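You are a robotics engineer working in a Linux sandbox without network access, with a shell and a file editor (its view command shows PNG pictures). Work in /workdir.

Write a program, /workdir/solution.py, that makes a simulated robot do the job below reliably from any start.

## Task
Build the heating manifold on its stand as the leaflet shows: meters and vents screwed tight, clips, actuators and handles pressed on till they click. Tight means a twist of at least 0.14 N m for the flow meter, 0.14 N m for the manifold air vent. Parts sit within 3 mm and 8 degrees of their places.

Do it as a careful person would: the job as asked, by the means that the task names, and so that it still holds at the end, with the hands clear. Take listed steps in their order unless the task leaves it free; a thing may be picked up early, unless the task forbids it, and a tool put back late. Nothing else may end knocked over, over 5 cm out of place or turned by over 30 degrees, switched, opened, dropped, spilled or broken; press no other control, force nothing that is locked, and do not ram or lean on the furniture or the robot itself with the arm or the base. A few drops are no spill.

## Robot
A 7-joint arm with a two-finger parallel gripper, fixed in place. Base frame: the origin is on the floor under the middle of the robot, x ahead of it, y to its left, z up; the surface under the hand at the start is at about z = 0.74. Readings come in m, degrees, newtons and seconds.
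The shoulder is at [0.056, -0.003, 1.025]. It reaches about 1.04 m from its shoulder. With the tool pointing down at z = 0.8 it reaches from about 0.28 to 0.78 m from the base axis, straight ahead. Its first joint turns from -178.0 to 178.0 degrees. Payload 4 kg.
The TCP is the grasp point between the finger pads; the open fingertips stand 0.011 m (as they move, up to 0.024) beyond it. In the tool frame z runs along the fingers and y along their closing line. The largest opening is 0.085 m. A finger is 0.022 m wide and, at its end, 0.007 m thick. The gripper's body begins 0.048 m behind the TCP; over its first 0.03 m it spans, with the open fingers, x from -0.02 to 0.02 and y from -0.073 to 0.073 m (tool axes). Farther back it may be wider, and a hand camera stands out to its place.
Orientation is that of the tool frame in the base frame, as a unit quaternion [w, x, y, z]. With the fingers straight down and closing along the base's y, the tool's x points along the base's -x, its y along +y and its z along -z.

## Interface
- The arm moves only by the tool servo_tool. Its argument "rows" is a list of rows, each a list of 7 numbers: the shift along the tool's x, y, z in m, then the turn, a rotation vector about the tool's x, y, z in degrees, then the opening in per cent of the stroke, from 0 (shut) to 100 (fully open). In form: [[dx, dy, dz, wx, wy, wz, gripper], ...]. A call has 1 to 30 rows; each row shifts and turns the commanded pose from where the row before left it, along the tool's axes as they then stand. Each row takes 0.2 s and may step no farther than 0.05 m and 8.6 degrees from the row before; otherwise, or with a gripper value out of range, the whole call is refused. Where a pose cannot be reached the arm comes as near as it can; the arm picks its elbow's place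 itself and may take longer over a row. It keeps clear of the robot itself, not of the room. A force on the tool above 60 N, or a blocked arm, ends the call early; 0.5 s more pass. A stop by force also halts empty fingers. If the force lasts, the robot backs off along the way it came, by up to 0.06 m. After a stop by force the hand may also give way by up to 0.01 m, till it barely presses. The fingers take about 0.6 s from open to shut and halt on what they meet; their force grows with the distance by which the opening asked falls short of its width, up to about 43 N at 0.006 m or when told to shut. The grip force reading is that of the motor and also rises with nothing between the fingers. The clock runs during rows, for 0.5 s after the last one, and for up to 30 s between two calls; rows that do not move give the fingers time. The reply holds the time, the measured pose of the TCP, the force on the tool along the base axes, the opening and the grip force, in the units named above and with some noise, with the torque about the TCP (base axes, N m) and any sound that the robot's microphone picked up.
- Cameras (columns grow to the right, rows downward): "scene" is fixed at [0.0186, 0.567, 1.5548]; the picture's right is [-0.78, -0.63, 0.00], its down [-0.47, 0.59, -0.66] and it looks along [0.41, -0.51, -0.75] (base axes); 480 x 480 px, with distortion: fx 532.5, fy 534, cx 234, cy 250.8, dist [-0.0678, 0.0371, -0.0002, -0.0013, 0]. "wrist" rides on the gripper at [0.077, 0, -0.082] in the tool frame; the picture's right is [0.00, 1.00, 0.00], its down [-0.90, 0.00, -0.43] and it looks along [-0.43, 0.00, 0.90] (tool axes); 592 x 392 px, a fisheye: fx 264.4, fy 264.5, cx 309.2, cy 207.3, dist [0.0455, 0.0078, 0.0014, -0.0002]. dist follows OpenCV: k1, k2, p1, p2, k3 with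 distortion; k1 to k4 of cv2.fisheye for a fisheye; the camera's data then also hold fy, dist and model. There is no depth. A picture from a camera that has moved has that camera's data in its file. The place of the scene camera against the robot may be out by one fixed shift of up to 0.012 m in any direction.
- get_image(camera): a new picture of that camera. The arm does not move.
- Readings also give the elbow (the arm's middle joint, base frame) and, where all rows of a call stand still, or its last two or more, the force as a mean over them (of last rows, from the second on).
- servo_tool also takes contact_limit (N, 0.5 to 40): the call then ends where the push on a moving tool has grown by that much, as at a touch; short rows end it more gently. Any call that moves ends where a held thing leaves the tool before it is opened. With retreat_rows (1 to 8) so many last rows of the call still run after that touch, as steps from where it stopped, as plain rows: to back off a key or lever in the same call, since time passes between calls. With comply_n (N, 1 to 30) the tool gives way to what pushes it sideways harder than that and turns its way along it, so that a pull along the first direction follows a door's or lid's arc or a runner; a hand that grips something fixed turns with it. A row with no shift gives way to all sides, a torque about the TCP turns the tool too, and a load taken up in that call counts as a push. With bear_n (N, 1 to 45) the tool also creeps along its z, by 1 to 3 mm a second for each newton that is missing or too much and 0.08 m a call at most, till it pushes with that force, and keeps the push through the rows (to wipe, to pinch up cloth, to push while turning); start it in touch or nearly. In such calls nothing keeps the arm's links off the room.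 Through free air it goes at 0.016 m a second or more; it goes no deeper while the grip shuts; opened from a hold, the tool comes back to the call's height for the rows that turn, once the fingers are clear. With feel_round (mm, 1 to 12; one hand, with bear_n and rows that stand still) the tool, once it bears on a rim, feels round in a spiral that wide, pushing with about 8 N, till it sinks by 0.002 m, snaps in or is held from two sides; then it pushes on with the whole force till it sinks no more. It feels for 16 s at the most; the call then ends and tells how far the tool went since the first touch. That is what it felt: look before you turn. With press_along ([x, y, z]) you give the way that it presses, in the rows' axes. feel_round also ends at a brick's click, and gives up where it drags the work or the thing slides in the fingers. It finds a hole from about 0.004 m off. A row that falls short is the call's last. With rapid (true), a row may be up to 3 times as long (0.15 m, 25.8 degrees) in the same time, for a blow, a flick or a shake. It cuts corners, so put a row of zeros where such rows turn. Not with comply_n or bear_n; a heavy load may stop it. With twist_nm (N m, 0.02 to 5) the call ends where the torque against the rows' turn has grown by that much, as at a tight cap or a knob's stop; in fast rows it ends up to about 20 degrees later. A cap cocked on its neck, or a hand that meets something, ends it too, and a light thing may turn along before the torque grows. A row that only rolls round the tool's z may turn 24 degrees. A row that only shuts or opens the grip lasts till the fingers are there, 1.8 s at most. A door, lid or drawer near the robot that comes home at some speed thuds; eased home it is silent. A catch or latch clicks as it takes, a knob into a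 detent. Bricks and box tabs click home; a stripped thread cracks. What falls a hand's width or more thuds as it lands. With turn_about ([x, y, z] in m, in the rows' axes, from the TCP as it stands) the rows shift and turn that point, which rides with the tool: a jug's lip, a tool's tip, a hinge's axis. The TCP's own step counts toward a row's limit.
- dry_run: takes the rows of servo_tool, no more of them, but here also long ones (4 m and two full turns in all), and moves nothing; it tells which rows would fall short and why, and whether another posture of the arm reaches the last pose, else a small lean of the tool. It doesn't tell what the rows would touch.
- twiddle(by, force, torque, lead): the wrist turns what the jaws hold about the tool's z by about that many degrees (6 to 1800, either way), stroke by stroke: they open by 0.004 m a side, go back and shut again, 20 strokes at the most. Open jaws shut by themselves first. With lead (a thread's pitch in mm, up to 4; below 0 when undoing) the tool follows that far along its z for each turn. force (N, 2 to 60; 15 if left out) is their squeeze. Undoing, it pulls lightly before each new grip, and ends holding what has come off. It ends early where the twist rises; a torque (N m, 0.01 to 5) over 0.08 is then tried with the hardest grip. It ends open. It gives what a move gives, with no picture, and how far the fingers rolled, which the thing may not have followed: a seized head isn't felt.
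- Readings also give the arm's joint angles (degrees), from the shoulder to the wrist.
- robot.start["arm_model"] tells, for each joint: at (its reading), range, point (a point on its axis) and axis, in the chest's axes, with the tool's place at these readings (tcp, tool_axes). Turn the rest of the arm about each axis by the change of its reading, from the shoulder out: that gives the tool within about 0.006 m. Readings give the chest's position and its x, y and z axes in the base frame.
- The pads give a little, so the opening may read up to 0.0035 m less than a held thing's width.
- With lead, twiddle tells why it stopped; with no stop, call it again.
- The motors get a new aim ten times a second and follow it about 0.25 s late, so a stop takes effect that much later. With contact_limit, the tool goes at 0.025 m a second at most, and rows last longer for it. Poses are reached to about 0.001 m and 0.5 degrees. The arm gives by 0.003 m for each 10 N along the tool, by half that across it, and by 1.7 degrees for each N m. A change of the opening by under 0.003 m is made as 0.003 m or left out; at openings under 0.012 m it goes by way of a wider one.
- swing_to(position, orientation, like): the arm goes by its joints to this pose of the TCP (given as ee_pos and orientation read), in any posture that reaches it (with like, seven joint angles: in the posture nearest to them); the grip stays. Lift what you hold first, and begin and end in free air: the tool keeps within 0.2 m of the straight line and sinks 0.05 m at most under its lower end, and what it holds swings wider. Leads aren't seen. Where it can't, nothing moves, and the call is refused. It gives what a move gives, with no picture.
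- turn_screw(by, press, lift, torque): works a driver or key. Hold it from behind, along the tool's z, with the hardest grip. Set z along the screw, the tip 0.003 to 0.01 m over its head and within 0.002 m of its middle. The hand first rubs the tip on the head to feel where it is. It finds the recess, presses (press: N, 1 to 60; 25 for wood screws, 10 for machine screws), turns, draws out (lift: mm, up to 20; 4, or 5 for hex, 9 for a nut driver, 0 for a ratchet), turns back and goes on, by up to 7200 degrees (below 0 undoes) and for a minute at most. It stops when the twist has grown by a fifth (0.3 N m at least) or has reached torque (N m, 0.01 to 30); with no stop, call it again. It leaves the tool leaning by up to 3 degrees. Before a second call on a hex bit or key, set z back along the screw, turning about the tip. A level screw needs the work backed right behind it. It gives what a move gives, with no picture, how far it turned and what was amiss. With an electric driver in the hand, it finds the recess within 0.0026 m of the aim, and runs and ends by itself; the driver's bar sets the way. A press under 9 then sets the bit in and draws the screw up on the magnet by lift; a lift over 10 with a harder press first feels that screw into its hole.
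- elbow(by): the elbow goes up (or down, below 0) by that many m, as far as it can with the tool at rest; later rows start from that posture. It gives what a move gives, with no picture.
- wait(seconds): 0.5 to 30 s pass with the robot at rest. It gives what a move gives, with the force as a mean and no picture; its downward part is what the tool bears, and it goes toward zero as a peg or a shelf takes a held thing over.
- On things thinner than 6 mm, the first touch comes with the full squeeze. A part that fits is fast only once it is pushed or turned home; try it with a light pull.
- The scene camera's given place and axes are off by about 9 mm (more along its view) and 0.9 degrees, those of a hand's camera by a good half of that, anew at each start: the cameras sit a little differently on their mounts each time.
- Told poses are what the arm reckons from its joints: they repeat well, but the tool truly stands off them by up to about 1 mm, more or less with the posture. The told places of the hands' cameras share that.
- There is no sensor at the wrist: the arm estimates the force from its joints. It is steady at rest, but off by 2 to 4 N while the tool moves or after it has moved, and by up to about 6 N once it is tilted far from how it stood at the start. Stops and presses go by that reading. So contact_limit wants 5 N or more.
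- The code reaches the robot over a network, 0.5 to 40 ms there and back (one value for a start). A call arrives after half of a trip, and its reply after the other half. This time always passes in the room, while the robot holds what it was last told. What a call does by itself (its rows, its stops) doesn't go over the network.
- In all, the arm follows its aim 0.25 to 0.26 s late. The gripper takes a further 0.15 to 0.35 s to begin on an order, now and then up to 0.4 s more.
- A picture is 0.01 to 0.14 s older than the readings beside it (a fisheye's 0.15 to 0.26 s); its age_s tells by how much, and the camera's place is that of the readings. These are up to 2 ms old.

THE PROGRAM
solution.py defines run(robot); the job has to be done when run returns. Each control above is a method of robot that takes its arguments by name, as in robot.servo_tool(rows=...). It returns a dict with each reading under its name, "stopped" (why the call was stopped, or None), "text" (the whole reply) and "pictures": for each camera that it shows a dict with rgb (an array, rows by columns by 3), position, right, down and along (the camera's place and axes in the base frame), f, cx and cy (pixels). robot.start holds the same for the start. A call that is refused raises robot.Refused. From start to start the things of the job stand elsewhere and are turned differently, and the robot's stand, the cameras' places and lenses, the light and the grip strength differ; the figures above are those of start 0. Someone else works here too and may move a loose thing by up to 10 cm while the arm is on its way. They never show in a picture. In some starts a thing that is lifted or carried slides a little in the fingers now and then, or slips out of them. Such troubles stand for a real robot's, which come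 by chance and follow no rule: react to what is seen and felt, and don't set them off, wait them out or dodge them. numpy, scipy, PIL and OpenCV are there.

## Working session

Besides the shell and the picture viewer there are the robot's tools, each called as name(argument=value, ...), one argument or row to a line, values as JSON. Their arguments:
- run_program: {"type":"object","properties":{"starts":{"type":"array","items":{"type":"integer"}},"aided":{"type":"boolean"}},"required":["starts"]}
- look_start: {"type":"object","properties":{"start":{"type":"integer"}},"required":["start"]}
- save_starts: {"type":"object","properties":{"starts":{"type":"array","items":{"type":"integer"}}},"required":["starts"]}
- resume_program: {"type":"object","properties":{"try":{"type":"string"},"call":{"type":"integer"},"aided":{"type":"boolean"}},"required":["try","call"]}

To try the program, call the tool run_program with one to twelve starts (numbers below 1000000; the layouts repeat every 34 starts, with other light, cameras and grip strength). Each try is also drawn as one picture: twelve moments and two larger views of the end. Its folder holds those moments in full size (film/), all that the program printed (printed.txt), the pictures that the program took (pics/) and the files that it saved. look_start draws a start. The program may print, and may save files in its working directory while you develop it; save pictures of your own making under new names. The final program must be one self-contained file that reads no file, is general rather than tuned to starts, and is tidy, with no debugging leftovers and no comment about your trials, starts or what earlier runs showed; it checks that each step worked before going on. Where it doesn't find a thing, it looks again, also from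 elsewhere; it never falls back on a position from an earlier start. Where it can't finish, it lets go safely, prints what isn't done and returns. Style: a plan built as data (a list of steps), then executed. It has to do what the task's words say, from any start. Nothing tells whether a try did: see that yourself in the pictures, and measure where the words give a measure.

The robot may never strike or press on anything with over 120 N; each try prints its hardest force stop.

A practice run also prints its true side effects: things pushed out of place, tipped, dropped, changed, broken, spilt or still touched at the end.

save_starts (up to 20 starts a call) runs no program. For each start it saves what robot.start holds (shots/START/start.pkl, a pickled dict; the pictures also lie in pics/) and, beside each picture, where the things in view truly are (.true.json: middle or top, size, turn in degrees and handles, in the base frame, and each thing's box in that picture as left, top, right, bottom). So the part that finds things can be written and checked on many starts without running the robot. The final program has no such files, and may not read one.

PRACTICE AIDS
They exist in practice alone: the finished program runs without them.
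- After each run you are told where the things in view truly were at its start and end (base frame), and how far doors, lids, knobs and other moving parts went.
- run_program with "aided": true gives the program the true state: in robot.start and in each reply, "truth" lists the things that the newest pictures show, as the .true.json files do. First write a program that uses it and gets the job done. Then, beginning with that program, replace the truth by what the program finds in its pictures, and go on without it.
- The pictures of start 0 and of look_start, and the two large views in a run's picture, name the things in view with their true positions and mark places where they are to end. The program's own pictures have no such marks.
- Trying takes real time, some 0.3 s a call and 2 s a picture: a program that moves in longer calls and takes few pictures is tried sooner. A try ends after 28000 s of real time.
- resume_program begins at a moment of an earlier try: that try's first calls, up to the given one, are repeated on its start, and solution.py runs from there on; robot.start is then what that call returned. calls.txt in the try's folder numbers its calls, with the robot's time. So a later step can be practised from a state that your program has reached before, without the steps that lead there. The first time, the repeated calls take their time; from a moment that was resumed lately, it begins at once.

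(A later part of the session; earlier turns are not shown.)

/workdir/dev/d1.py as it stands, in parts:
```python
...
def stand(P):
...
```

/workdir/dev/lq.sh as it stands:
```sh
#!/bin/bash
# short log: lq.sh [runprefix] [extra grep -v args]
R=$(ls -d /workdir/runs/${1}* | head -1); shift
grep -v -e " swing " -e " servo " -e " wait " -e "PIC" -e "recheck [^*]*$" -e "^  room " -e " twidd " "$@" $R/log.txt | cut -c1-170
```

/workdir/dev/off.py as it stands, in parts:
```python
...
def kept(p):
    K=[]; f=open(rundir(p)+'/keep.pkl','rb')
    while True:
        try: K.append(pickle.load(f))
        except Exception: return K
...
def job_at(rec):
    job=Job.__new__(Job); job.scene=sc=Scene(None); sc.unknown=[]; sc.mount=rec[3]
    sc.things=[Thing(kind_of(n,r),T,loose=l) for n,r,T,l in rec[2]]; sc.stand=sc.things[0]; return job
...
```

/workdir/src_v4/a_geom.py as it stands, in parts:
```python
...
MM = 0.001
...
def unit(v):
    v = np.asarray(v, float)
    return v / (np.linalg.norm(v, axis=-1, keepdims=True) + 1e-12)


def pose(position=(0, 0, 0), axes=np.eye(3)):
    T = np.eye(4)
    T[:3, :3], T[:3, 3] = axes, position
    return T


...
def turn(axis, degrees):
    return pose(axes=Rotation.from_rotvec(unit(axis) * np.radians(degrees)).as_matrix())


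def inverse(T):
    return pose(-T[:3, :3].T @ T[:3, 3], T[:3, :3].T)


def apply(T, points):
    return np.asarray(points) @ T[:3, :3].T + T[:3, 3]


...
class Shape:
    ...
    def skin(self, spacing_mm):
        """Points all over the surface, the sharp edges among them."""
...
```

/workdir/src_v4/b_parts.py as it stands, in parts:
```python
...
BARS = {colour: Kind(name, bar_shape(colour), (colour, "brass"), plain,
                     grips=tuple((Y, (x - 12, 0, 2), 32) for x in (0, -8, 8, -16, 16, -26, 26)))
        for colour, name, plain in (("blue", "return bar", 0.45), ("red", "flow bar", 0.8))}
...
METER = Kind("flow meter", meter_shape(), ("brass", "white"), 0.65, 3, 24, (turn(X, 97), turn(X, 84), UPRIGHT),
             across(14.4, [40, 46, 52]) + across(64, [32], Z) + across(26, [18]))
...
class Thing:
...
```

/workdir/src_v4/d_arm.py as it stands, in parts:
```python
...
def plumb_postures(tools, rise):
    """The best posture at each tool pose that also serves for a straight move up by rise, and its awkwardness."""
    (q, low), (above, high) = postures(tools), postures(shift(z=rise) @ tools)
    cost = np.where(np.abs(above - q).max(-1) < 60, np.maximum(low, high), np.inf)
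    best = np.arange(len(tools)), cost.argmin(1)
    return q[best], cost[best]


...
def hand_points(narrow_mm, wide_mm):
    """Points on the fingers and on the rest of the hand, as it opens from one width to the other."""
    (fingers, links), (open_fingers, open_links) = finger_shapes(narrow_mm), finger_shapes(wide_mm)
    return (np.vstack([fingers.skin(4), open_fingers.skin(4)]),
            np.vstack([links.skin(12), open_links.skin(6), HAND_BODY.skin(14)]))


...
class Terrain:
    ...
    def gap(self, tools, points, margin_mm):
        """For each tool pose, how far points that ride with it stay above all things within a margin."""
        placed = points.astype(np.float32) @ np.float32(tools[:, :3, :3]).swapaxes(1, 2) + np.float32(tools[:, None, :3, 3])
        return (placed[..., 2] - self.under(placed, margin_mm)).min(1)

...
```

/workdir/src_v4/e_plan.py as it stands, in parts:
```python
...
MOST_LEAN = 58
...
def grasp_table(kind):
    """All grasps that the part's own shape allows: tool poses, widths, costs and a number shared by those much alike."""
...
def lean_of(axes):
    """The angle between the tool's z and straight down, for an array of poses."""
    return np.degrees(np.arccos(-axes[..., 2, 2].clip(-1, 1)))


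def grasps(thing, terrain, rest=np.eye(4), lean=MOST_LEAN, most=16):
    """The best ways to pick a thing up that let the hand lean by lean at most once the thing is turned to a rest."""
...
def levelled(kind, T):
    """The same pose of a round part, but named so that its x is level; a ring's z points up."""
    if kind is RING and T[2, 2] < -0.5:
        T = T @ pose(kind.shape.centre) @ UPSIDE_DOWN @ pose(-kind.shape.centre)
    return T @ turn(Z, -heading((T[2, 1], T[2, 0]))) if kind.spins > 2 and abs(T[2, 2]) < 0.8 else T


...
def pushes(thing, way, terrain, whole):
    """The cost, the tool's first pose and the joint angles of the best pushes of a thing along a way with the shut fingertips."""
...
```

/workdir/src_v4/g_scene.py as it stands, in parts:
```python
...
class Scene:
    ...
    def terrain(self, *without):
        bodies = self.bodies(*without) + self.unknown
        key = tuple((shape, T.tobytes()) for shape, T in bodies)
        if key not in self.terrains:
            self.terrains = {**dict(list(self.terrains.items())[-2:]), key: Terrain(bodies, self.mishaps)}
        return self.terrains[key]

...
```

run_program(
  starts=[4,6,7,8,15,16,21,30,32],
  aided=true,
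)

```text
start 4: the program ran to its end; ended at 3080 s after 1674 calls; force stops 0; side effects: none; picture: runs/038_start4/film.png
truly, at the start (base frame, m): flow bar middle [0.008, 0.471, 0.776], turned -41.0 degrees; return bar middle [0.37, 0.174, 0.782], turned -45.0 degrees; red lock ring middle [0.52, 0.477, 0.747], turned -151.0 degrees; red lock ring middle [0.301, 0.355, 0.747], turned 122.0 degrees; red lock ring middle [0.089, 0.586, 0.747], turned -75.0 degrees; saddle clip middle [-0.064, 0.706, 0.748], turned 0.0 degrees; saddle clip middle [0.05, 0.755, 0.748], turned -165.0 degrees; saddle clip middle [0.44, 0.021, 0.748], turned 48.0 degrees; saddle clip middle [0.536, 0.113, 0.748], turned 100.0 degrees; flow meter middle [0.285, 0.75, 0.751], turned 101.0 degrees; valve actuator middle [0.42, 0.221, 0.76], turned 138.0 degrees; flow meter middle [0.13, 0.54, 0.751], turned 137.0 degrees; valve actuator middle [0.684, 0.055, 0.76], turned 16.0 degrees; flow meter middle [0.365, 0.61, 0.751], turned 107.0 degrees; valve actuator middle [0.627, 0.215, 0.76], turned 154.0 degrees; manifold air vent middle [0.222, 0.586, 0.754], turned 88.0 degrees
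truly, at the end (base frame, m): flow bar middle [0.398, 0.478, 0.857], turned -45.0 degrees; return bar middle [0.335, 0.415, 0.802], turned -45.0 degrees; red lock ring middle [0.368, 0.509, 0.909], turned -157.0 degrees; red lock ring middle [0.404, 0.474, 0.909], turned 66.0 degrees; red lock ring middle [0.439, 0.439, 0.909], turned -83.0 degrees; saddle clip middle [0.341, 0.536, 0.869], turned -45.0 degrees; saddle clip middle [0.277, 0.472, 0.814], turned 135.0 degrees; saddle clip middle [0.465, 0.412, 0.869], turned 135.0 degrees; saddle clip middle [0.402, 0.348, 0.814], turned 135.0 degrees; flow meter middle [0.438, 0.438, 0.91], turned 137.0 degrees; valve actuator middle [0.304, 0.446, 0.851], turned -62.0 degrees; flow meter middle [0.367, 0.509, 0.91], turned 173.0 degrees; valve actuator middle [0.375, 0.375, 0.851], turned 128.0 degrees; flow meter middle [0.403, 0.474, 0.91], turned -145.0 degrees; valve actuator middle [0.339, 0.41, 0.851], turned -29.0 degrees; manifold air vent middle [0.43, 0.32, 0.852], turned -138.0 degrees
Setback: the air vent is not where it was
Setback: the actuator is not where it was
The manifold is built.

start 6: the program ran to its end; ended at 2999 s after 1669 calls; force stops 0; side effects: none; picture: runs/038_start6/film.png
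truly, at the start (base frame, m): flow bar middle [0.335, 0.092, 0.782], turned -90.0 degrees; return bar middle [0.4, -0.236, 0.776], turned -120.0 degrees; red lock ring middle [0.49, 0.04, 0.747], turned 111.0 degrees; red lock ring middle [0.386, 0.364, 0.747], turned -86.0 degrees; red lock ring middle [0.413, 0.064, 0.747], turned -147.0 degrees; saddle clip middle [0.529, 0.284, 0.748], turned 90.0 degrees; saddle clip middle [0.361, 0.307, 0.748], turned 88.0 degrees; saddle clip middle [0.731, -0.368, 0.748], turned 141.0 degrees; saddle clip middle [0.411, -0.017, 0.748], turned 84.0 degrees; flow meter middle [0.717, 0.267, 0.751], turned -45.0 degrees; valve actuator middle [0.564, -0.276, 0.76], turned -134.0 degrees; flow meter middle [0.661, 0.035, 0.751], turned -59.0 degrees; valve actuator middle [0.412, -0.516, 0.76], turned 91.0 degrees; flow meter middle [0.652, 0.275, 0.751], turned -174.0 degrees; valve actuator middle [0.664, -0.246, 0.76], turned -91.0 degrees; manifold air vent middle [0.427, 0.323, 0.754], turned -161.0 degrees
truly, at the end (base frame, m): flow bar middle [0.57, -0.093, 0.857], turned -90.0 degrees; return bar middle [0.48, -0.093, 0.802], turned -90.0 degrees; red lock ring middle [0.57, -0.1, 0.909], turned 83.0 degrees; red lock ring middle [0.57, -0.149, 0.909], turned 152.0 degrees; red lock ring middle [0.57, -0.05, 0.909], turned -180.0 degrees; saddle clip middle [0.48, -0.188, 0.814], turned 90.0 degrees; saddle clip middle [0.57, -0.012, 0.869], turned -90.0 degrees; saddle clip middle [0.57, -0.188, 0.869], turned -91.0 degrees; saddle clip middle [0.48, -0.012, 0.814], turned 90.0 degrees; flow meter middle [0.57, -0.1, 0.91], turned 173.0 degrees; valve actuator middle [0.48, -0.049, 0.851], turned -90.0 degrees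; flow meter middle [0.57, -0.05, 0.91], turned 6.0 degrees; valve actuator middle [0.48, -0.149, 0.851], turned -120.0 degrees; flow meter middle [0.57, -0.15, 0.91], turned 168.0 degrees; valve actuator middle [0.48, -0.099, 0.851], turned -120.0 degrees; manifold air vent middle [0.57, -0.228, 0.907], turned -131.0 degrees
Setback: no free way for the arm
Setback: the held thing left the tool; the commanded pose is now the measured one
Setback: the flow meter has slipped out
Setback: no free way for the arm
Setback: no free way for the arm
The manifold is built.

start 7: the program ran to its end; ended at 2998 s after 1641 calls; force stops 0; side effects: none; picture: runs/038_start7/film.png
truly, at the start (base frame, m): flow bar middle [0.449, 0.08, 0.785], turned -168.0 degrees; return bar middle [0.335, -0.138, 0.782], turned -90.0 degrees; red lock ring middle [0.57, 0.426, 0.747], turned 56.0 degrees; red lock ring middle [0.539, 0.188, 0.747], turned -81.0 degrees; red lock ring middle [0.277, 0.248, 0.747], turned -15.0 degrees; saddle clip middle [0.496, 0.559, 0.748], turned -1.0 degrees; saddle clip middle [0.462, 0.27, 0.748], turned 92.0 degrees; saddle clip middle [0.622, -0.172, 0.748], turned 77.0 degrees; saddle clip middle [0.425, -0.216, 0.748], turned 60.0 degrees; flow meter middle [0.453, 0.186, 0.754], turned 19.0 degrees; valve actuator middle [0.678, 0.111, 0.76], turned 94.0 degrees; flow meter middle [0.643, 0.362, 0.751], turned 123.0 degrees; valve actuator middle [0.657, -0.333, 0.76], turned -71.0 degrees; flow meter middle [0.63, -0.057, 0.753], turned -140.0 degrees; valve actuator middle [0.549, -0.122, 0.76], turned 172.0 degrees; manifold air vent middle [0.421, 0.449, 0.754], turned 42.0 degrees
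truly, at the end (base frame, m): flow bar middle [0.57, 0.057, 0.857], turned -90.0 degrees; return bar middle [0.48, 0.057, 0.802], turned -90.0 degrees; red lock ring middle [0.57, 0.1, 0.909], turned -23.0 degrees; red lock ring middle [0.57, 0.001, 0.909], turned -97.0 degrees; red lock ring middle [0.57, 0.05, 0.909], turned -35.0 degrees; saddle clip middle [0.57, -0.038, 0.869], turned 90.0 degrees; saddle clip middle [0.48, 0.138, 0.814], turned 90.0 degrees; saddle clip middle [0.57, 0.138, 0.869], turned -90.0 degrees; saddle clip middle [0.48, -0.038, 0.814], turned -90.0 degrees; flow meter middle [0.57, 0.001, 0.91], turned 173.0 degrees; valve actuator middle [0.48, 0.1, 0.851], turned 110.0 degrees; flow meter middle [0.57, 0.051, 0.91], turned 173.0 degrees; valve actuator middle [0.48, 0.0, 0.851], turned -33.0 degrees; flow meter middle [0.57, 0.101, 0.91], turned 155.0 degrees; valve actuator middle [0.48, 0.05, 0.851], turned -68.0 degrees; manifold air vent middle [0.57, -0.077, 0.907], turned -113.0 degrees
Setback: no return bar can be picked up
Setback: no return bar can be picked up
Setback: no return bar can be picked up
Setback: no return bar can be picked up
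Setback: no return bar can be picked up
Setback: no return bar can be picked up
Setback: the flow bar has slipped out
Setback: the return bar has slipped out
Setback: the held thing left the tool; the commanded pose is now the measured one
The manifold is built.

start 8: the program ran to its end; ended at 1880 s after 1059 calls; force stops 0; side effects: none; picture: runs/038_start8/film.png
truly, at the start (base frame, m): flow bar middle [0.435, 0.292, 0.782], turned -90.0 degrees; return bar middle [0.435, -0.088, 0.782], turned -90.0 degrees; red lock ring middle [0.432, 0.101, 0.747], turned 4.0 degrees; red lock ring middle [0.498, 0.194, 0.747], turned 41.0 degrees; red lock ring middle [0.676, 0.237, 0.747], turned -63.0 degrees; saddle clip middle [0.777, 0.386, 0.748], turned 6.0 degrees; saddle clip middle [0.526, 0.393, 0.748], turned 99.0 degrees; saddle clip middle [0.543, -0.056, 0.748], turned 5.0 degrees; saddle clip middle [0.509, 0.116, 0.748], turned -15.0 degrees; flow meter middle [0.566, 0.287, 0.751], turned -121.0 degrees; valve actuator middle [0.876, -0.225, 0.76], turned -35.0 degrees; flow meter middle [0.718, 0.174, 0.755], turned -52.0 degrees; valve actuator middle [0.646, -0.322, 0.76], turned 163.0 degrees; flow meter middle [0.74, 0.482, 0.751], turned -97.0 degrees; valve actuator middle [0.72, -0.201, 0.76], turned 17.0 degrees; manifold air vent middle [0.661, 0.571, 0.754], turned -4.0 degrees
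truly, at the end (base frame, m): flow bar middle [0.67, 0.106, 0.857], turned -90.0 degrees; return bar middle [0.58, 0.107, 0.802], turned -90.0 degrees; red lock ring middle [0.432, 0.101, 0.747], turned 4.0 degrees; red lock ring middle [0.498, 0.194, 0.747], turned 41.0 degrees; red lock ring middle [0.546, -0.18, 0.747], turned -112.0 degrees; saddle clip middle [0.67, 0.012, 0.869], turned 90.0 degrees; saddle clip middle [0.67, 0.188, 0.869], turned -90.0 degrees; saddle clip middle [0.58, 0.012, 0.814], turned -90.0 degrees; saddle clip middle [0.58, 0.188, 0.814], turned -90.0 degrees; flow meter middle [0.67, 0.15, 0.91], turned 36.0 degrees; valve actuator middle [0.876, -0.225, 0.76], turned -35.0 degrees; flow meter middle [0.718, 0.174, 0.755], turned -52.0 degrees; valve actuator middle [0.646, -0.322, 0.76], turned 163.0 degrees; flow meter middle [0.67, 0.1, 0.91], turned 180.0 degrees; valve actuator middle [0.72, -0.201, 0.76], turned 17.0 degrees; manifold air vent middle [0.661, 0.571, 0.754], turned -4.0 degrees
Setback: stopped in row 13: the held thing left the tool; the commanded pose is now the measured one
Setback: no flow meter can be picked up
Setback: no flow meter can be picked up
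Setback: no flow meter can be picked up
Setback: no flow meter can be picked up
Setback: no flow meter can be picked up
Setback: no flow meter can be picked up
Setback: no flow meter can be picked up
Setback: no flow meter can be picked up
Setback: no flow meter can be picked up
Setback: no flow meter can be picked up
Setback: no flow meter can be picked up
Setback: no flow meter can be picked up
Not done: flow meter, lock ring, lock ring, lock ring, air vent, air vent, actuator, actuator, actuator

start 15: the program crashed; ended at 1169 s after 549 calls; force stops 0; side effects: none; picture: runs/038_start15/film.png
truly, at the start (base frame, m): flow bar middle [0.285, 0.492, 0.782], turned -90.0 degrees; return bar middle [0.529, -0.004, 0.776], turned -8.0 degrees; red lock ring middle [0.649, 0.422, 0.747], turned 75.0 degrees; red lock ring middle [0.603, 0.663, 0.747], turned -103.0 degrees; red lock ring middle [0.342, 0.599, 0.747], turned -59.0 degrees; saddle clip middle [0.644, 0.271, 0.748], turned 79.0 degrees; saddle clip middle [0.241, 0.618, 0.748], turned -2.0 degrees; saddle clip middle [0.466, -0.1, 0.748], turned 47.0 degrees; saddle clip middle [0.54, -0.139, 0.748], turned 164.0 degrees; flow meter middle [0.507, 0.783, 0.751], turned 149.0 degrees; valve actuator middle [0.523, 0.084, 0.76], turned 2.0 degrees; flow meter middle [0.331, 0.706, 0.751], turned 179.0 degrees; valve actuator middle [0.594, 0.35, 0.76], turned 170.0 degrees; flow meter middle [0.576, 0.47, 0.751], turned -159.0 degrees; valve actuator middle [0.444, -0.203, 0.76], turned 81.0 degrees; manifold air vent middle [0.463, 0.528, 0.754], turned 158.0 degrees
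truly, at the end (base frame, m): flow bar middle [0.676, 0.344, 0.767], turned -89.0 degrees; return bar middle [0.43, 0.307, 0.802], turned -90.0 degrees; red lock ring middle [0.62, 0.433, 0.747], turned 79.0 degrees; red lock ring middle [0.603, 0.663, 0.747], turned -103.0 degrees; red lock ring middle [0.342, 0.599, 0.747], turned -59.0 degrees; saddle clip middle [0.632, 0.287, 0.748], turned 66.0 degrees; saddle clip middle [0.241, 0.618, 0.748], turned -2.0 degrees; saddle clip middle [0.466, -0.1, 0.748], turned 47.0 degrees; saddle clip middle [0.54, -0.139, 0.748], turned 164.0 degrees; flow meter middle [0.507, 0.783, 0.751], turned 149.0 degrees; valve actuator middle [0.523, 0.084, 0.76], turned 2.0 degrees; flow meter middle [0.331, 0.706, 0.751], turned 179.0 degrees; valve actuator middle [0.581, 0.249, 0.76], turned 11.0 degrees; flow meter middle [0.636, -0.099, 0.751], turned 150.0 degrees; valve actuator middle [0.444, -0.203, 0.76], turned 81.0 degrees; manifold air vent middle [0.463, 0.528, 0.754], turned 158.0 degrees
Setback: the return bar is not where it was
Setback: the held thing left the tool; the commanded pose is now the measured one
Setback: no flow bar is found
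Setback: no flow bar is found
Setback: no flow bar is found
Traceback (most recent call last):
  File "solution.py", line 2149, in run
    job.build()
    ~~~~~~~~~^^
  File "solution.py", line 2135, in build
    self.attempt(self.mount, step)
    ~~~~~~~~~~~~^^^^^^^^^^^^^^^^^^
  File "solution.py", line 2121, in attempt
    return action(*arguments)
  File "solution.py", line 2103, in mount
    thing = self.choose(step)
  File "solution.py", line 2057, in choose
    scene.examine(thing.centre, thing, thing.kind.shape.radius)
    ~~~~~~~~~~~~~^^^^^^^^^^^^^^^^^^^^^^^^^^^^^^^^^^^^^^^^^^^^^^
  File "solution.py", line 1607, in examine
    self.take_stock(studies, grid, 1 if complete and wanted else 3)
    ~~~~~~~~~~~~~~~^^^^^^^^^^^^^^^^^^^^^^^^^^^^^^^^^^^^^^^^^^^^^^^^
  File "solution.py", line 1574, in take_stock
    doubts = self.find_missing(studies, grid)
  File "solution.py", line 1561, in find_missing
    found = find(kind, count, studies, grid, Terrain(beneath), self.bodies(), sockets)
  File "solution.py", line 1394, in find
    for tried, place in enumerate(itertools.islice(likely_places(kind, studies, grid), count + 10)):
                        ~~~~~~~~~^^^^^^^^^^^^^^^^^^^^^^^^^^^^^^^^^^^^^^^^^^^^^^^^^^^^^^^^^^^^^^^^^^
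  File "solution.py", line 1288, in likely_places
    heat = np.atleast_3d(cv2.GaussianBlur(np.float32(total / mass), (0, 0), shape.radius / 2.5 / cell)).prod(-1) ** (1 / len(materials))
                         ~~~~~~~~~~~~~~~~^^^^^^^^^^^^^^^^^^^^^^^^^^^^^^^^^^^^^^^^^^^^^^^^^^^^^^^^^^^^^
cv2.error: OpenCV(4.12.0) :-1: error: (-5:Bad argument) in function 'GaussianBlur'
> Overload resolution failed:
>  - src is not a numpy array, neither a scalar
>  - Expected Ptr<cv::UMat> for argument 'src'

start 16: the program ran to its end; ended at 2946 s after 1575 calls; force stops 0; side effects: none; picture: runs/038_start16/film.png
truly, at the start (base frame, m): flow bar middle [0.335, 0.292, 0.782], turned -90.0 degrees; return bar middle [0.405, -0.256, 0.776], turned 85.0 degrees; red lock ring middle [0.718, 0.366, 0.747], turned 94.0 degrees; red lock ring middle [0.682, 0.3, 0.747], turned -107.0 degrees; red lock ring middle [0.41, 0.19, 0.747], turned -164.0 degrees; saddle clip middle [0.434, 0.353, 0.748], turned 165.0 degrees; saddle clip middle [0.668, 0.191, 0.748], turned 156.0 degrees; saddle clip middle [0.515, -0.273, 0.748], turned 153.0 degrees; saddle clip middle [0.669, -0.024, 0.748], turned -122.0 degrees; flow meter middle [0.523, 0.327, 0.751], turned 81.0 degrees; valve actuator middle [0.412, -0.049, 0.76], turned -85.0 degrees; flow meter middle [0.54, 0.466, 0.751], turned 116.0 degrees; valve actuator middle [0.628, -0.184, 0.76], turned -164.0 degrees; flow meter middle [0.431, 0.099, 0.754], turned 13.0 degrees; valve actuator middle [0.542, -0.44, 0.76], turned 4.0 degrees; manifold air vent middle [0.695, 0.547, 0.754], turned 60.0 degrees
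truly, at the end (base frame, m): flow bar middle [0.57, 0.106, 0.857], turned -90.0 degrees; return bar middle [0.48, 0.107, 0.802], turned -90.0 degrees; red lock ring middle [0.57, 0.05, 0.909], turned 84.0 degrees; red lock ring middle [0.57, 0.1, 0.909], turned -127.0 degrees; red lock ring middle [0.569, 0.15, 0.909], turned 180.0 degrees; saddle clip middle [0.48, 0.188, 0.814], turned 90.0 degrees; saddle clip middle [0.57, 0.188, 0.869], turned 90.0 degrees; saddle clip middle [0.57, 0.012, 0.869], turned 90.0 degrees; saddle clip middle [0.48, 0.012, 0.814], turned -91.0 degrees; flow meter middle [0.57, 0.149, 0.91], turned -99.0 degrees; valve actuator middle [0.48, 0.15, 0.851], turned 154.0 degrees; flow meter middle [0.57, 0.099, 0.91], turned 173.0 degrees; valve actuator middle [0.48, 0.1, 0.851], turned -60.0 degrees; flow meter middle [0.57, 0.049, 0.91], turned 133.0 degrees; valve actuator middle [0.48, 0.05, 0.851], turned -83.0 degrees; manifold air vent middle [0.571, -0.029, 0.907], turned -83.0 degrees
Setback: the flow meter has slipped out
Setback: the held thing left the tool; the commanded pose is now the measured one
The manifold is built.

start 21: the program ran to its end; ended at 2963 s after 1572 calls; force stops 0; side effects: none; picture: runs/038_start21/film.png
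truly, at the start (base frame, m): flow bar middle [0.208, 0.408, 0.782], turned -45.0 degrees; return bar middle [0.476, 0.139, 0.782], turned -45.0 degrees; red lock ring middle [0.318, 0.586, 0.747], turned 26.0 degrees; red lock ring middle [0.245, 0.64, 0.747], turned -15.0 degrees; red lock ring middle [0.338, 0.405, 0.747], turned -92.0 degrees; saddle clip middle [0.167, 0.545, 0.748], turned -76.0 degrees; saddle clip middle [0.625, 0.459, 0.748], turned 19.0 degrees; saddle clip middle [0.401, 0.121, 0.748], turned -115.0 degrees; saddle clip middle [0.64, 0.342, 0.748], turned 44.0 degrees; flow meter middle [0.273, 0.774, 0.751], turned -79.0 degrees; valve actuator middle [0.348, 0.192, 0.76], turned -45.0 degrees; flow meter middle [0.46, 0.624, 0.751], turned 142.0 degrees; valve actuator middle [0.683, 0.099, 0.76], turned -61.0 degrees; flow meter middle [0.242, 0.278, 0.751], turned 95.0 degrees; valve actuator middle [0.809, 0.189, 0.76], turned -16.0 degrees; manifold air vent middle [0.061, 0.559, 0.754], turned 150.0 degrees
truly, at the end (base frame, m): flow bar middle [0.505, 0.443, 0.857], turned -45.0 degrees; return bar middle [0.441, 0.38, 0.802], turned -45.0 degrees; red lock ring middle [0.509, 0.438, 0.909], turned 6.0 degrees; red lock ring middle [0.544, 0.403, 0.909], turned -51.0 degrees; red lock ring middle [0.474, 0.474, 0.909], turned -5.0 degrees; saddle clip middle [0.383, 0.437, 0.814], turned -45.0 degrees; saddle clip middle [0.447, 0.501, 0.869], turned -45.0 degrees; saddle clip middle [0.571, 0.376, 0.869], turned -45.0 degrees; saddle clip middle [0.508, 0.313, 0.814], turned -45.0 degrees; flow meter middle [0.544, 0.403, 0.91], turned -145.0 degrees; valve actuator middle [0.41, 0.41, 0.851], turned -45.0 degrees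; flow meter middle [0.474, 0.474, 0.91], turned -160.0 degrees; valve actuator middle [0.445, 0.375, 0.851], turned -45.0 degrees; flow meter middle [0.509, 0.438, 0.91], turned -144.0 degrees; valve actuator middle [0.481, 0.34, 0.851], turned -70.0 degrees; manifold air vent middle [0.599, 0.347, 0.907], turned -70.0 degrees
Setback: the saddle clip is not where it was
Setback: the flow meter is not where it was
The manifold is built.

start 30: the program ran to its end; ended at 2847 s after 1583 calls; force stops 0; side effects: none; picture: runs/038_start30/film.png
truly, at the start (base frame, m): flow bar middle [0.372, -0.102, 0.782], turned -135.0 degrees; return bar middle [0.093, -0.564, 0.776], turned 138.0 degrees; red lock ring middle [0.6, -0.36, 0.747], turned -64.0 degrees; red lock ring middle [0.795, -0.132, 0.747], turned -7.0 degrees; red lock ring middle [0.746, -0.057, 0.747], turned 150.0 degrees; saddle clip middle [0.501, -0.261, 0.748], turned -129.0 degrees; saddle clip middle [0.74, -0.168, 0.748], turned 74.0 degrees; saddle clip middle [0.443, -0.477, 0.748], turned -29.0 degrees; saddle clip middle [0.261, -0.62, 0.748], turned 121.0 degrees; flow meter middle [0.546, -0.015, 0.751], turned 45.0 degrees; valve actuator middle [-0.011, -0.569, 0.76], turned 157.0 degrees; flow meter middle [0.475, -0.141, 0.751], turned -115.0 degrees; valve actuator middle [0.125, -0.782, 0.76], turned -135.0 degrees; flow meter middle [0.522, -0.442, 0.751], turned -1.0 degrees; valve actuator middle [0.017, -0.659, 0.76], turned 96.0 degrees; manifold air vent middle [0.387, -0.204, 0.754], turned -125.0 degrees
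truly, at the end (base frame, m): flow bar middle [0.407, -0.399, 0.857], turned -135.0 degrees; return bar middle [0.344, -0.335, 0.802], turned -135.0 degrees; red lock ring middle [0.438, -0.368, 0.909], turned -83.0 degrees; red lock ring middle [0.403, -0.404, 0.909], turned -67.0 degrees; red lock ring middle [0.368, -0.439, 0.909], turned 98.0 degrees; saddle clip middle [0.341, -0.465, 0.869], turned -134.0 degrees; saddle clip middle [0.465, -0.341, 0.869], turned -135.0 degrees; saddle clip middle [0.402, -0.277, 0.814], turned 45.0 degrees; saddle clip middle [0.277, -0.402, 0.814], turned -134.0 degrees; flow meter middle [0.367, -0.439, 0.91], turned 127.0 degrees; valve actuator middle [0.375, -0.304, 0.851], turned 59.0 degrees; flow meter middle [0.403, -0.403, 0.91], turned 127.0 degrees; valve actuator middle [0.304, -0.374, 0.851], turned 82.0 degrees; flow meter middle [0.438, -0.368, 0.91], turned 138.0 degrees; valve actuator middle [0.34, -0.339, 0.851], turned 14.0 degrees; manifold air vent middle [0.249, -0.429, 0.852], turned -134.0 degrees
The manifold is built.

start 32: the program ran to its end; ended at 3176 s after 1766 calls; force stops 0; side effects: none; picture: runs/038_start32/film.png
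truly, at the start (base frame, m): flow bar middle [0.335, 0.142, 0.782], turned -90.0 degrees; return bar middle [0.335, -0.238, 0.782], turned -90.0 degrees; red lock ring middle [0.393, -0.073, 0.747], turned 112.0 degrees; red lock ring middle [0.509, 0.409, 0.747], turned 43.0 degrees; red lock ring middle [0.543, 0.354, 0.747], turned 178.0 degrees; saddle clip middle [0.662, -0.071, 0.748], turned -9.0 degrees; saddle clip middle [0.415, 0.125, 0.748], turned 122.0 degrees; saddle clip middle [0.507, -0.231, 0.748], turned -114.0 degrees; saddle clip middle [0.615, -0.17, 0.748], turned -36.0 degrees; flow meter middle [0.475, 0.167, 0.751], turned 1.0 degrees; valve actuator middle [0.429, -0.415, 0.76], turned 145.0 degrees; flow meter middle [0.638, 0.358, 0.751], turned 121.0 degrees; valve actuator middle [0.544, -0.373, 0.76], turned 102.0 degrees; flow meter middle [0.257, 0.131, 0.749], turned -56.0 degrees; valve actuator middle [0.3, -0.473, 0.76], turned 175.0 degrees; manifold air vent middle [0.415, 0.332, 0.755], turned 153.0 degrees
truly, at the end (base frame, m): flow bar middle [0.57, -0.043, 0.857], turned -90.0 degrees; return bar middle [0.48, -0.043, 0.802], turned -90.0 degrees; red lock ring middle [0.569, 0.002, 0.909], turned 128.0 degrees; red lock ring middle [0.57, -0.099, 0.909], turned -8.0 degrees; red lock ring middle [0.569, -0.049, 0.909], turned 127.0 degrees; saddle clip middle [0.57, 0.038, 0.869], turned -90.0 degrees; saddle clip middle [0.48, 0.038, 0.814], turned 90.0 degrees; saddle clip middle [0.48, -0.138, 0.814], turned -90.0 degrees; saddle clip middle [0.57, -0.138, 0.869], turned -90.0 degrees; flow meter middle [0.57, 0.001, 0.91], turned 6.0 degrees; valve actuator middle [0.48, -0.049, 0.851], turned 75.0 degrees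; flow meter middle [0.57, -0.099, 0.91], turned -129.0 degrees; valve actuator middle [0.48, 0.001, 0.851], turned -150.0 degrees; flow meter middle [0.57, -0.049, 0.91], turned 166.0 degrees; valve actuator middle [0.48, -0.099, 0.851], turned -106.0 degrees; manifold air vent middle [0.57, -0.177, 0.907], turned -31.0 degrees
Setback: the held thing left the tool; the commanded pose is now the measured one
Setback: the held thing left the tool; the commanded pose is now the measured one
Setback: the held thing left the tool; the commanded pose is now the measured one
Setback: no free way for the arm
The manifold is built.
```

```bash
cd /workdir; dev/lq.sh 038_start15 -e FIND | tail -42 | cut -c1-200; grep -B6 -m1 "SETBACK the held" runs/038_start15/log.txt | cut -c1-200
```

```text
STAND [1.07, 0.0]
CALIB 0.59 [-2.5 -0.5  7.1] [475.4 299.6 739.9] -89.82 wall 50 cpu 5
LEAF [(1.57, array([ -1., 220.]))] wall 106 cpu 12
  recheck flow meter * 1.36 2.09 [0.7 0.6 0. ]
ASIDE flow meter [577. 471. 751.] [ 621. -127.  755.]
  hover flow meter 1.69 1.07 [ 0.1 -0.3 -0. ] 0.1
  inhand flow meter 340 0.2 SLID 0.48 [-0.4  0.  -0.1] 4.5
  set flow meter True [ 0.3  0.3 -0.1] [-1.  -1.5  0.8] 
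  recheck return bar * 0.85 2.15 [ 0.6 -0.2 -0.9]
MOVE return bar True cost 0.5 lean 0 0 w 0.032 [529.  -5. 776.] [430. 300. 807.]
  hover return bar 0.0 0.82 [ 1.9  1.1 -0. ] 0.1
SETBACK the return bar is not where it was 
  recheck return bar * 0 1.89 [0. 0. 0.]
  recheck return bar * 0.75 1.91 [-0.4  0.4 -1.8]
MOVE return bar True cost 0.5 lean 0 0 w 0.032 [608. -12. 776.] [430. 300. 807.]
  hover return bar 0.56 0.82 [-0.2 -0.1  0. ] 0.1
  inhand return bar 1203 0.53
  refit stand 0.56 [ 0.   0.8 -0. ] 0.11
  set return bar True [ 0.5  0.4 -1. ] [-0.4 -1.  -6.3] 
DONE return bar 0 resume 158 wall 427 cpu 74
  recheck flow bar * 1.45 1.63 [ 0.6  0.7 -0.9]
MOVE flow bar True cost 0.3 lean 0 0 w 0.032 [286. 492. 782.] [520. 300. 862.]
  hover flow bar 1.34 0.56 [-0.2 -0.2  0. ] 0.0
SETBACK the held thing left the tool; the commanded pose is now the measured one 
  seated? flow bar 0.0
  searched flow bar []
  seated? flow bar 0.0
  searched flow bar []
SETBACK no flow bar is found 
  seated? flow bar 0.0
  searched flow bar []
SETBACK no flow bar is found 
  seated? flow bar 0.0
  searched flow bar []
SETBACK no flow bar is found 
  seated? flow bar 0.0
  searched flow bar [[-347.0, 464.0, 44.0, 10]]
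  recheck flow bar * 0.0 0.0 [0. 0. 0.]
175 servo order<hold<jaws 317.7 [285.4 497.3 798.8] F [-0.1, -2.0, -0.8] w 0.0319 43.0
176 servo order<hold<grip 318.6 [285.3 497.3 798.8] F [-0.6, -1.5, 0.3] w 0.0319 43.2
178 PIC 41 view<pick<set_on
179 servo order<move<pick 321.5 [285.2 497.4 813. ] F [-0.2, -1.3, -7.4] w 0.0319 43.0
180 servo order<move<rise 322.8 [285.9 496.8 852.9] F [-0.6, -1.7, -5.8] w 0.0319 42.4
181 swing swing<travel<carry 325.3 [ 517.9  317.3 1012.1] F [-0.2, -1.5, -1.7] q [34, 36, 0, 63, 0, 81, 55] w 0.0 34.6 stopped: the held thing left the tool; the commanded pose is now the measured one
SETBACK the held thing left the tool; the commanded pose is now the measured one 
```

View /workdir/runs/038_start15/film.png

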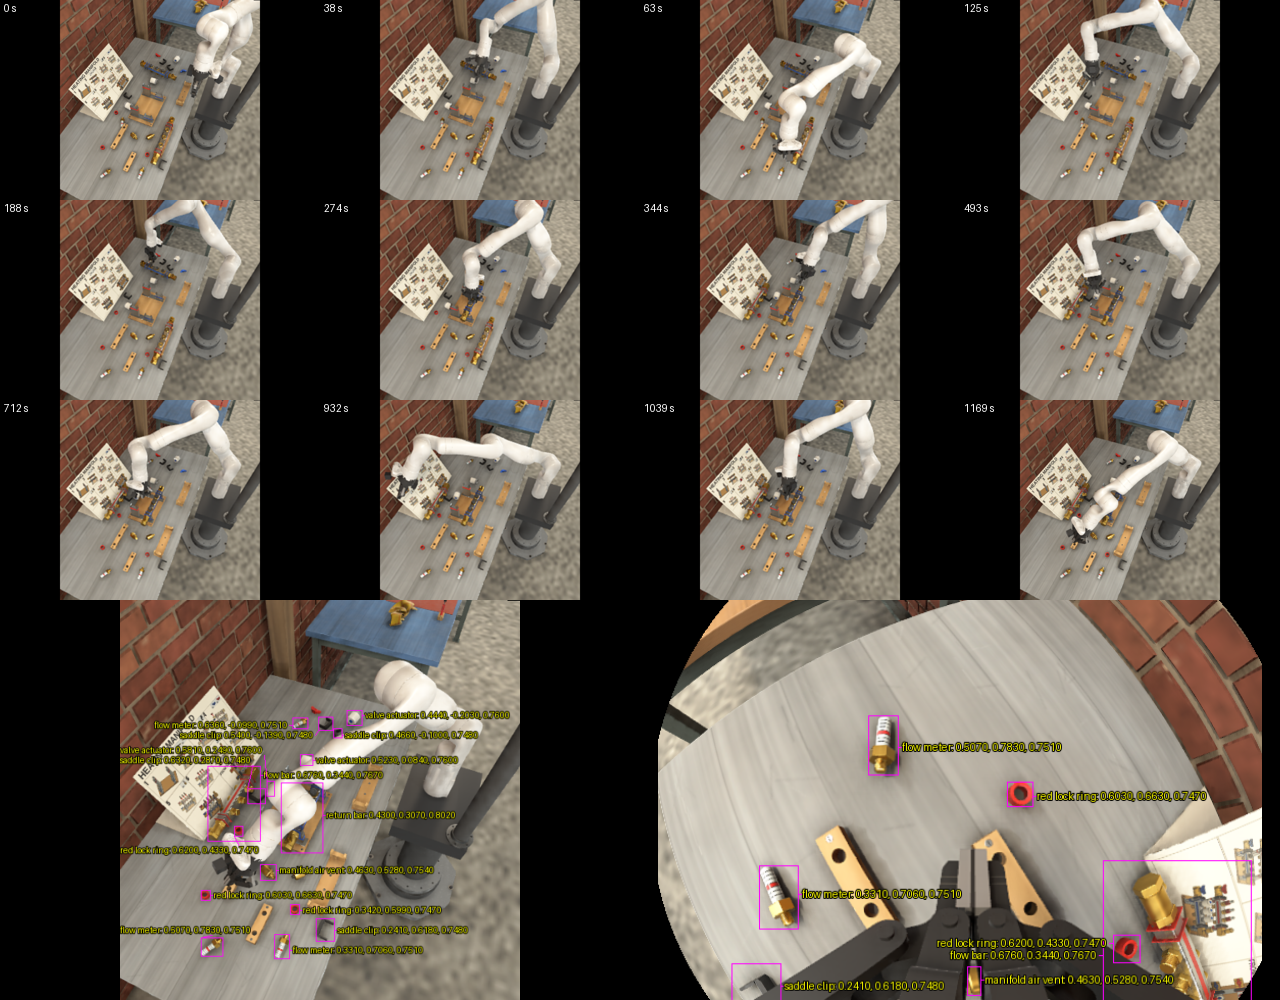

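```bash
cd /workdir && ./py -m dev.slip2 038 2>&1 | cut -c1-170; for r in runs/038*; do echo $r $(grep -c "^MOVE\|^ASIDE" $r/log.txt) moves, $(grep -c SLID $r/log.txt) slid; done
```

```text
038_start15 MOVE flow bar True cost 0.3 lean 0 0 w 0.032 [286. 492. 782.] [520. 300. 86
      180 servo order<move<rise 322.8 [285.9 496.8 852.9]  w 0.0319 42.4
      181 swing swing<travel<carry 325.3 [ 517.9  317.3 1012.1]   w 0.0 34.6 stopped: the held thing left the tool; the commanded pose is now the 
      landed [(676, 344, 767, 110)] 1
038_start16 MOVE flow meter False cost 1.1 lean 1 1 w 0.014400000000000001 [523. 327. 7
      797 servo order<hold<jaws 1321.8 [531.7 325.5 821. ]  w 0.0 32.3
      798 servo order<hold<grip 1322.8 [531.7 325.5 821. ]  w 0.0 32.3
      landed [(529, 273, 751, 97)] 1
038_start16 MOVE actuator False cost 1.8 lean 44 45 w 0.04 [412. -50. 760.] [ 525. -140
      1296 swing swing<swing<travel 2526.0 [ 476.5 -112.4  908.6]   w 0.0399 16.5
      1297 swing swing<swing<travel 2530.2 [ 516.4 -145.8  832.5]   w 0.0367 0.1 stopped: the held thing left the tool; the commanded pose is now 
      landed [(452, -163, 760, 90)] 1
038_start32 MOVE red handle True cost 0.4 lean 0 0 w 0.05 [ 444. -290.  750.] [570.  82
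      707 servo order<move<travel 1115.8 [ 445.4 -290.2  899.5]  w 0.0496 17.4
      708 swing swing<travel<carry 1117.8 [ 544.7 -135.7  951.7]   w 0.0464 0.0 heard: thud stopped: the held thing left the tool; the commanded p
038_start32 MOVE flow meter True cost 6.2 lean 41 54 w 0.014400000000000001 [405. 430. 
      1105 servo order<move<rise 1927.2 [428.3 429.8 822.3]  w 0.014 18.4
      1106 swing swing<travel<carry 1929.1 [468.5 390.4 845.6]   w 0.0116 0.1 stopped: the held thing left the tool; the commanded pose is now the
      landed [(524, 414, 751, 97)] 1
038_start32 MOVE air vent True cost 1.6 lean 34 55 w 0.028399999999999998 [485. 190. 75
      1374 servo order<move<travel 2411.4 [389.5 140.1 941.9]  w 0.0284 18.8
      1375 swing swing<travel<carry 2414.1 [429.3  76.9 944. ]   w 0.0252 0.1 heard: thud stopped: the held thing left the tool; the commanded pos
      landed [(570, -177, 940, 0)] 18
038_start6 MOVE saddle clip False cost 4.1 lean 39 50 w 0.051000000000000004 [ 445. -4
      615 servo order<move<rise 966.2 [ 458.3 -411.7  818.8]  w 0.0508 17.9
      616 swing swing<swing<travel 968.7 [ 464.1 -415.4  815.5]   w 0.0479 0.0 stopped: the held thing left the tool; the commanded pose is now th
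      landed [(434, -445, 748, 90)] 1
038_start6 MOVE flow meter False cost 1.0 lean 1 1 w 0.014400000000000001 [652. 275. 7
      1024 servo order<hold<jaws 1661.3 [651.1 283.9 820.5]  w 0.0 37.0
      1025 servo order<hold<grip 1662.2 [651.1 283.9 820.5]  w 0.0 36.8
      landed [(651, 295, 751, 97)] 1
038_start7 MOVE flow bar True cost 1.0 lean 0 0 w 0.032 [450.  79. 785.] [570.  50. 86
      199 swing swing<travel<carry 354.8 [570.1  62.6 973.9]   w 0.0 36.2
      200 servo order<move<travel 356.1 [570.2  62.6 933.8]  w 0.0 36.5
      landed [(570, 57, 913, 0)] 11
038_start7 MOVE return bar True cost 1.3 lean 0 0 w 0.032 [ 335. -138.  783.] [480.  5
      292 servo order<move<lower 495.9 [480.5  62.6 859.6]  w 0.0 37.3 stopped in row 7: the held thing left the tool; the commanded pose is now t
      293 servo order<hold<lower_to 497.0 [480.5  62.5 859.6]  w 0.0 37.8
      landed [(480, 57, 802, 0)] 1
038_start7 MOVE actuator False cost 0.6 lean 5 5 w 0.04 [ 658. -333.  760.] [ 512. -24
      1553 servo order<move<rise 2869.7 [ 658.7 -338.   824.7]  w 0.0399 17.3
      1554 swing swing<travel<carry 2871.7 [ 592.  -309.1  812.4]   w 0.0369 0.0 stopped: the held thing left the tool; the commanded pose is now 
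      landed [(607, -350, 760, 90)] 1
038_start8 MOVE saddle clip False cost 2.8 lean 25 25 w 0.051000000000000004 [777. 386
      476 swing swing<travel<carry 794.4 [ 538.2 -263.7 1038.7]   w 0.0508 16.8
      477 servo order<move<travel 797.2 [ 538.2 -263.9  817.9]  w 0.0464 0.1 heard: thud stopped in row 13: the held thing left the tool; the comm
      landed [(526, -265, 748, 90)] 1
runs/038_start15 4 moves, 1 slid
runs/038_start16 39 moves, 1 slid
runs/038_start21 36 moves, 1 slid
runs/038_start30 37 moves, 0 slid
runs/038_start32 42 moves, 4 slid
runs/038_start4 42 moves, 3 slid
runs/038_start6 40 moves, 3 slid
runs/038_start7 40 moves, 5 slid
runs/038_start8 23 moves, 1 slid
```

```bash
cd /workdir && dev/lq.sh 038_start8 -e FIND | head -14; grep "^  room" runs/038_start8/log.txt | head -12;  cat > dev/t17.py <<'EOF'
from dev.real import *
rec=[k for k in kept('038_start8') if k[1]=='scene'][0]
job=job_at(rec); sc=job.scene; S=sc.stand.T
sc.things=[t for t in sc.things if t.kind not in BARS.values()]
print(np.round((inverse(S)@sc.things[1].T)[:3,3]/MM))
for t in sc.things:
    c=apply(inverse(S),t.centre)/MM
    if t.kind is METER and abs(c[0])<150 and c[1]>0:
        t.T=levelled(t.kind,t.T); te=sc.terrain(t); print(np.round(c,1),np.round((inverse(S)@t.T)[:3,2],2),np.round(apply(inverse(S)@t.T,[(0,0,0),(0,0,.018),(0,0,.064)])/MM).tolist())
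        G,width,cost,att=grasp_table(t.kind); tools=t.T@G; ok=(lean_of(tools)<MOST_LEAN)&(np.abs(tools[:,2,1])<0.55)
        for w in set(width):
            k=np.nonzero(ok&(width==w))[0]
            f,b=hand_points(round(w/MM),round(w/MM+7.2))
            gf=te.gap(tools[k],f,2); gb=te.gap(tools[k],b,2); r=np.isfinite(plumb_postures(tools[k],0.06)[1])
            print('  w',w,len(k),'fingers',(gf>1.2*MM).sum(),'body',(gb>3*MM).sum(),'reach',r.sum(),'f&b',((gf>1.2*MM)&(gb>3*MM)).sum(),'f&r',((gf>1.2*MM)&r).sum(),'all',((gf>1.2*MM)&(gb>3*MM)&r).sum())
            for i in np.nonzero((gf>1.2*MM)&(gb>3*MM))[0][:6]:
                Ts=inverse(S)@tools[k[i]]; print('     ',np.round(Ts[:3,0],2),np.round(Ts[:3,2],2),r[i])
        whole=sc.terrain()
        for d in range(0,360,30):
            way=apply(turn(Z,d),S[:3,0]*0.04); p=min(pushes(t,way,te,whole),key=lambda p:p[0]); way2=way/2; p2=min(pushes(t,way2,te,whole),key=lambda p:p[0])
            points = apply(t.T, t.kind.shape.skin(4)); core = points - unit((points - t.centre) * (1, 1, 0)) * 2.5 * MM
            there=Thing(t.kind,pose(way)@t.T)
            print(d,round(p[0],1),round(p2[0],1),np.round(te.gap(np.array([pose(way*s) for s in (0.1,0.3,0.5,1)]),core,0)/MM),len(grasps(there,te,there.T,most=4)))
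EOF
./py -m dev.t17
```

```text
STAND [1.16]
CALIB 0.58 [-1.8 -1.3  2.6] [625.1 100.  739.9] -89.98 wall 52 cpu 6
LEAF [(0.86, array([-55., 211.]))] wall 151 cpu 22
  recheck lock ring * 1.28 1.99 [-0.1  0.4 -0. ]
ASIDE lock ring [676. 237. 747.] [ 545. -180.  740.]
  hover lock ring 1.08 1.09 [ 0.  -0.9  0. ] 0.0
  inhand lock ring 85 0.68
  set lock ring True [ 0.4 -0.4 -0.3] [0.5 1.7 1.5] 
  recheck saddle clip * 1.23 1.61 [-0.1  0.4 -0. ]
ASIDE saddle clip [543. -56. 748.] [ 527. -260.  748.]
  hover saddle clip 0.84 0.78 [-0.1  0.6  0. ] 0.5
  inhand saddle clip 278 0.46
  set saddle clip True [ 0.  -0.4  0. ] [0.8 2.4 1.1] 
  recheck return bar * 2.22 1.92 [-0.7  0.1 -1. ]
  room flow meter [-170.  -32.   15.] 0.3 0.8
  room flow meter [-94. 118.  11.] inf inf
  room lock ring [ -94. -127.    0.] 0.6 0.6
  room lock ring [  -1. -193.    0.] 0.6 0.6
  room lock ring [-137.   51.    0.] 3.0 inf
  room saddle clip [ 158. -100.    8.] 1.2 inf
  room saddle clip [ -20. -134.    8.] 0.7 1.2
  room flow meter [-170.  -32.   15.] 0.3 0.8
  room flow meter [-94. 118.  11.] inf inf
  room lock ring [ -94. -127.    0.] 0.6 0.6
  room lock ring [  -1. -193.    0.] 0.6 0.6
  room saddle clip [ -20. -134.    8.] 0.7 1.2
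[-55. 211.   0.]
[-74.1  93.5  14. ] [ 0.63 -0.77  0.1 ] [[-94.0, 118.0, 11.0], [-83.0, 104.0, 13.0], [-54.0, 69.0, 17.0]]
  w 0.064 11040 fingers 1152 body 2904 reach 6144 f&b 204 f&r 792 all 0
      [-0.6  -0.39  0.7 ] [-0.5 -0.5 -0.7] False
      [ 0.64  0.43 -0.64] [-0.45 -0.47 -0.76] False
      [-0.64 -0.43  0.64] [-0.45 -0.47 -0.76] False
      [ 0.67  0.47 -0.57] [-0.39 -0.43 -0.81] False
      [-0.67 -0.47  0.57] [-0.39 -0.43 -0.81] False
      [ 0.71  0.5  -0.5 ] [-0.33 -0.38 -0.86] False
  w 0.014400000000000001 11148 fingers 2 body 512 reach 7250 f&b 0 f&r 0 all 0
  w 0.026000000000000002 4440 fingers 166 body 852 reach 2378 f&b 70 f&r 34 all 0
      [ 0.47 -0.59  0.66] [ 0.41 -0.51 -0.75] False
      [ 0.47 -0.59  0.66] [ 0.41 -0.51 -0.75] False
      [ 0.47 -0.59  0.66] [ 0.41 -0.51 -0.75] False
      [ 0.51 -0.63  0.59] [ 0.37 -0.46 -0.81] False
      [ 0.51 -0.63  0.59] [ 0.37 -0.46 -0.81] False
      [ 0.51 -0.63  0.59] [ 0.37 -0.46 -0.81] False
0 inf inf [-2. -2. -2. -2.] 4
30 inf inf [-2. -1. -1. -0.] 4
60 inf inf [-2. -1. -0. -0.] 4
90 inf inf [-1. -1. -0. -0.] 4
120 inf inf [-2. -1. -0. -0.] 4
150 inf inf [-2. -1. -2. -0.] 4
180 4.6 4.6 [  -2.   -3. -114.  -97.] 2
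210 4.4 3.0 [  -2.  -89. -121. -121.] 0
240 3.6 2.4 [  -3.   -9. -122. -129.] 0
270 3.1 2.3 [  -3.   -9.  -93. -130.] 0
300 2.8 2.8 [ -3.  -9. -11. -10.] 0
330 5.0 4.6 [ -2.  -3.  -6. -10.] 4
```

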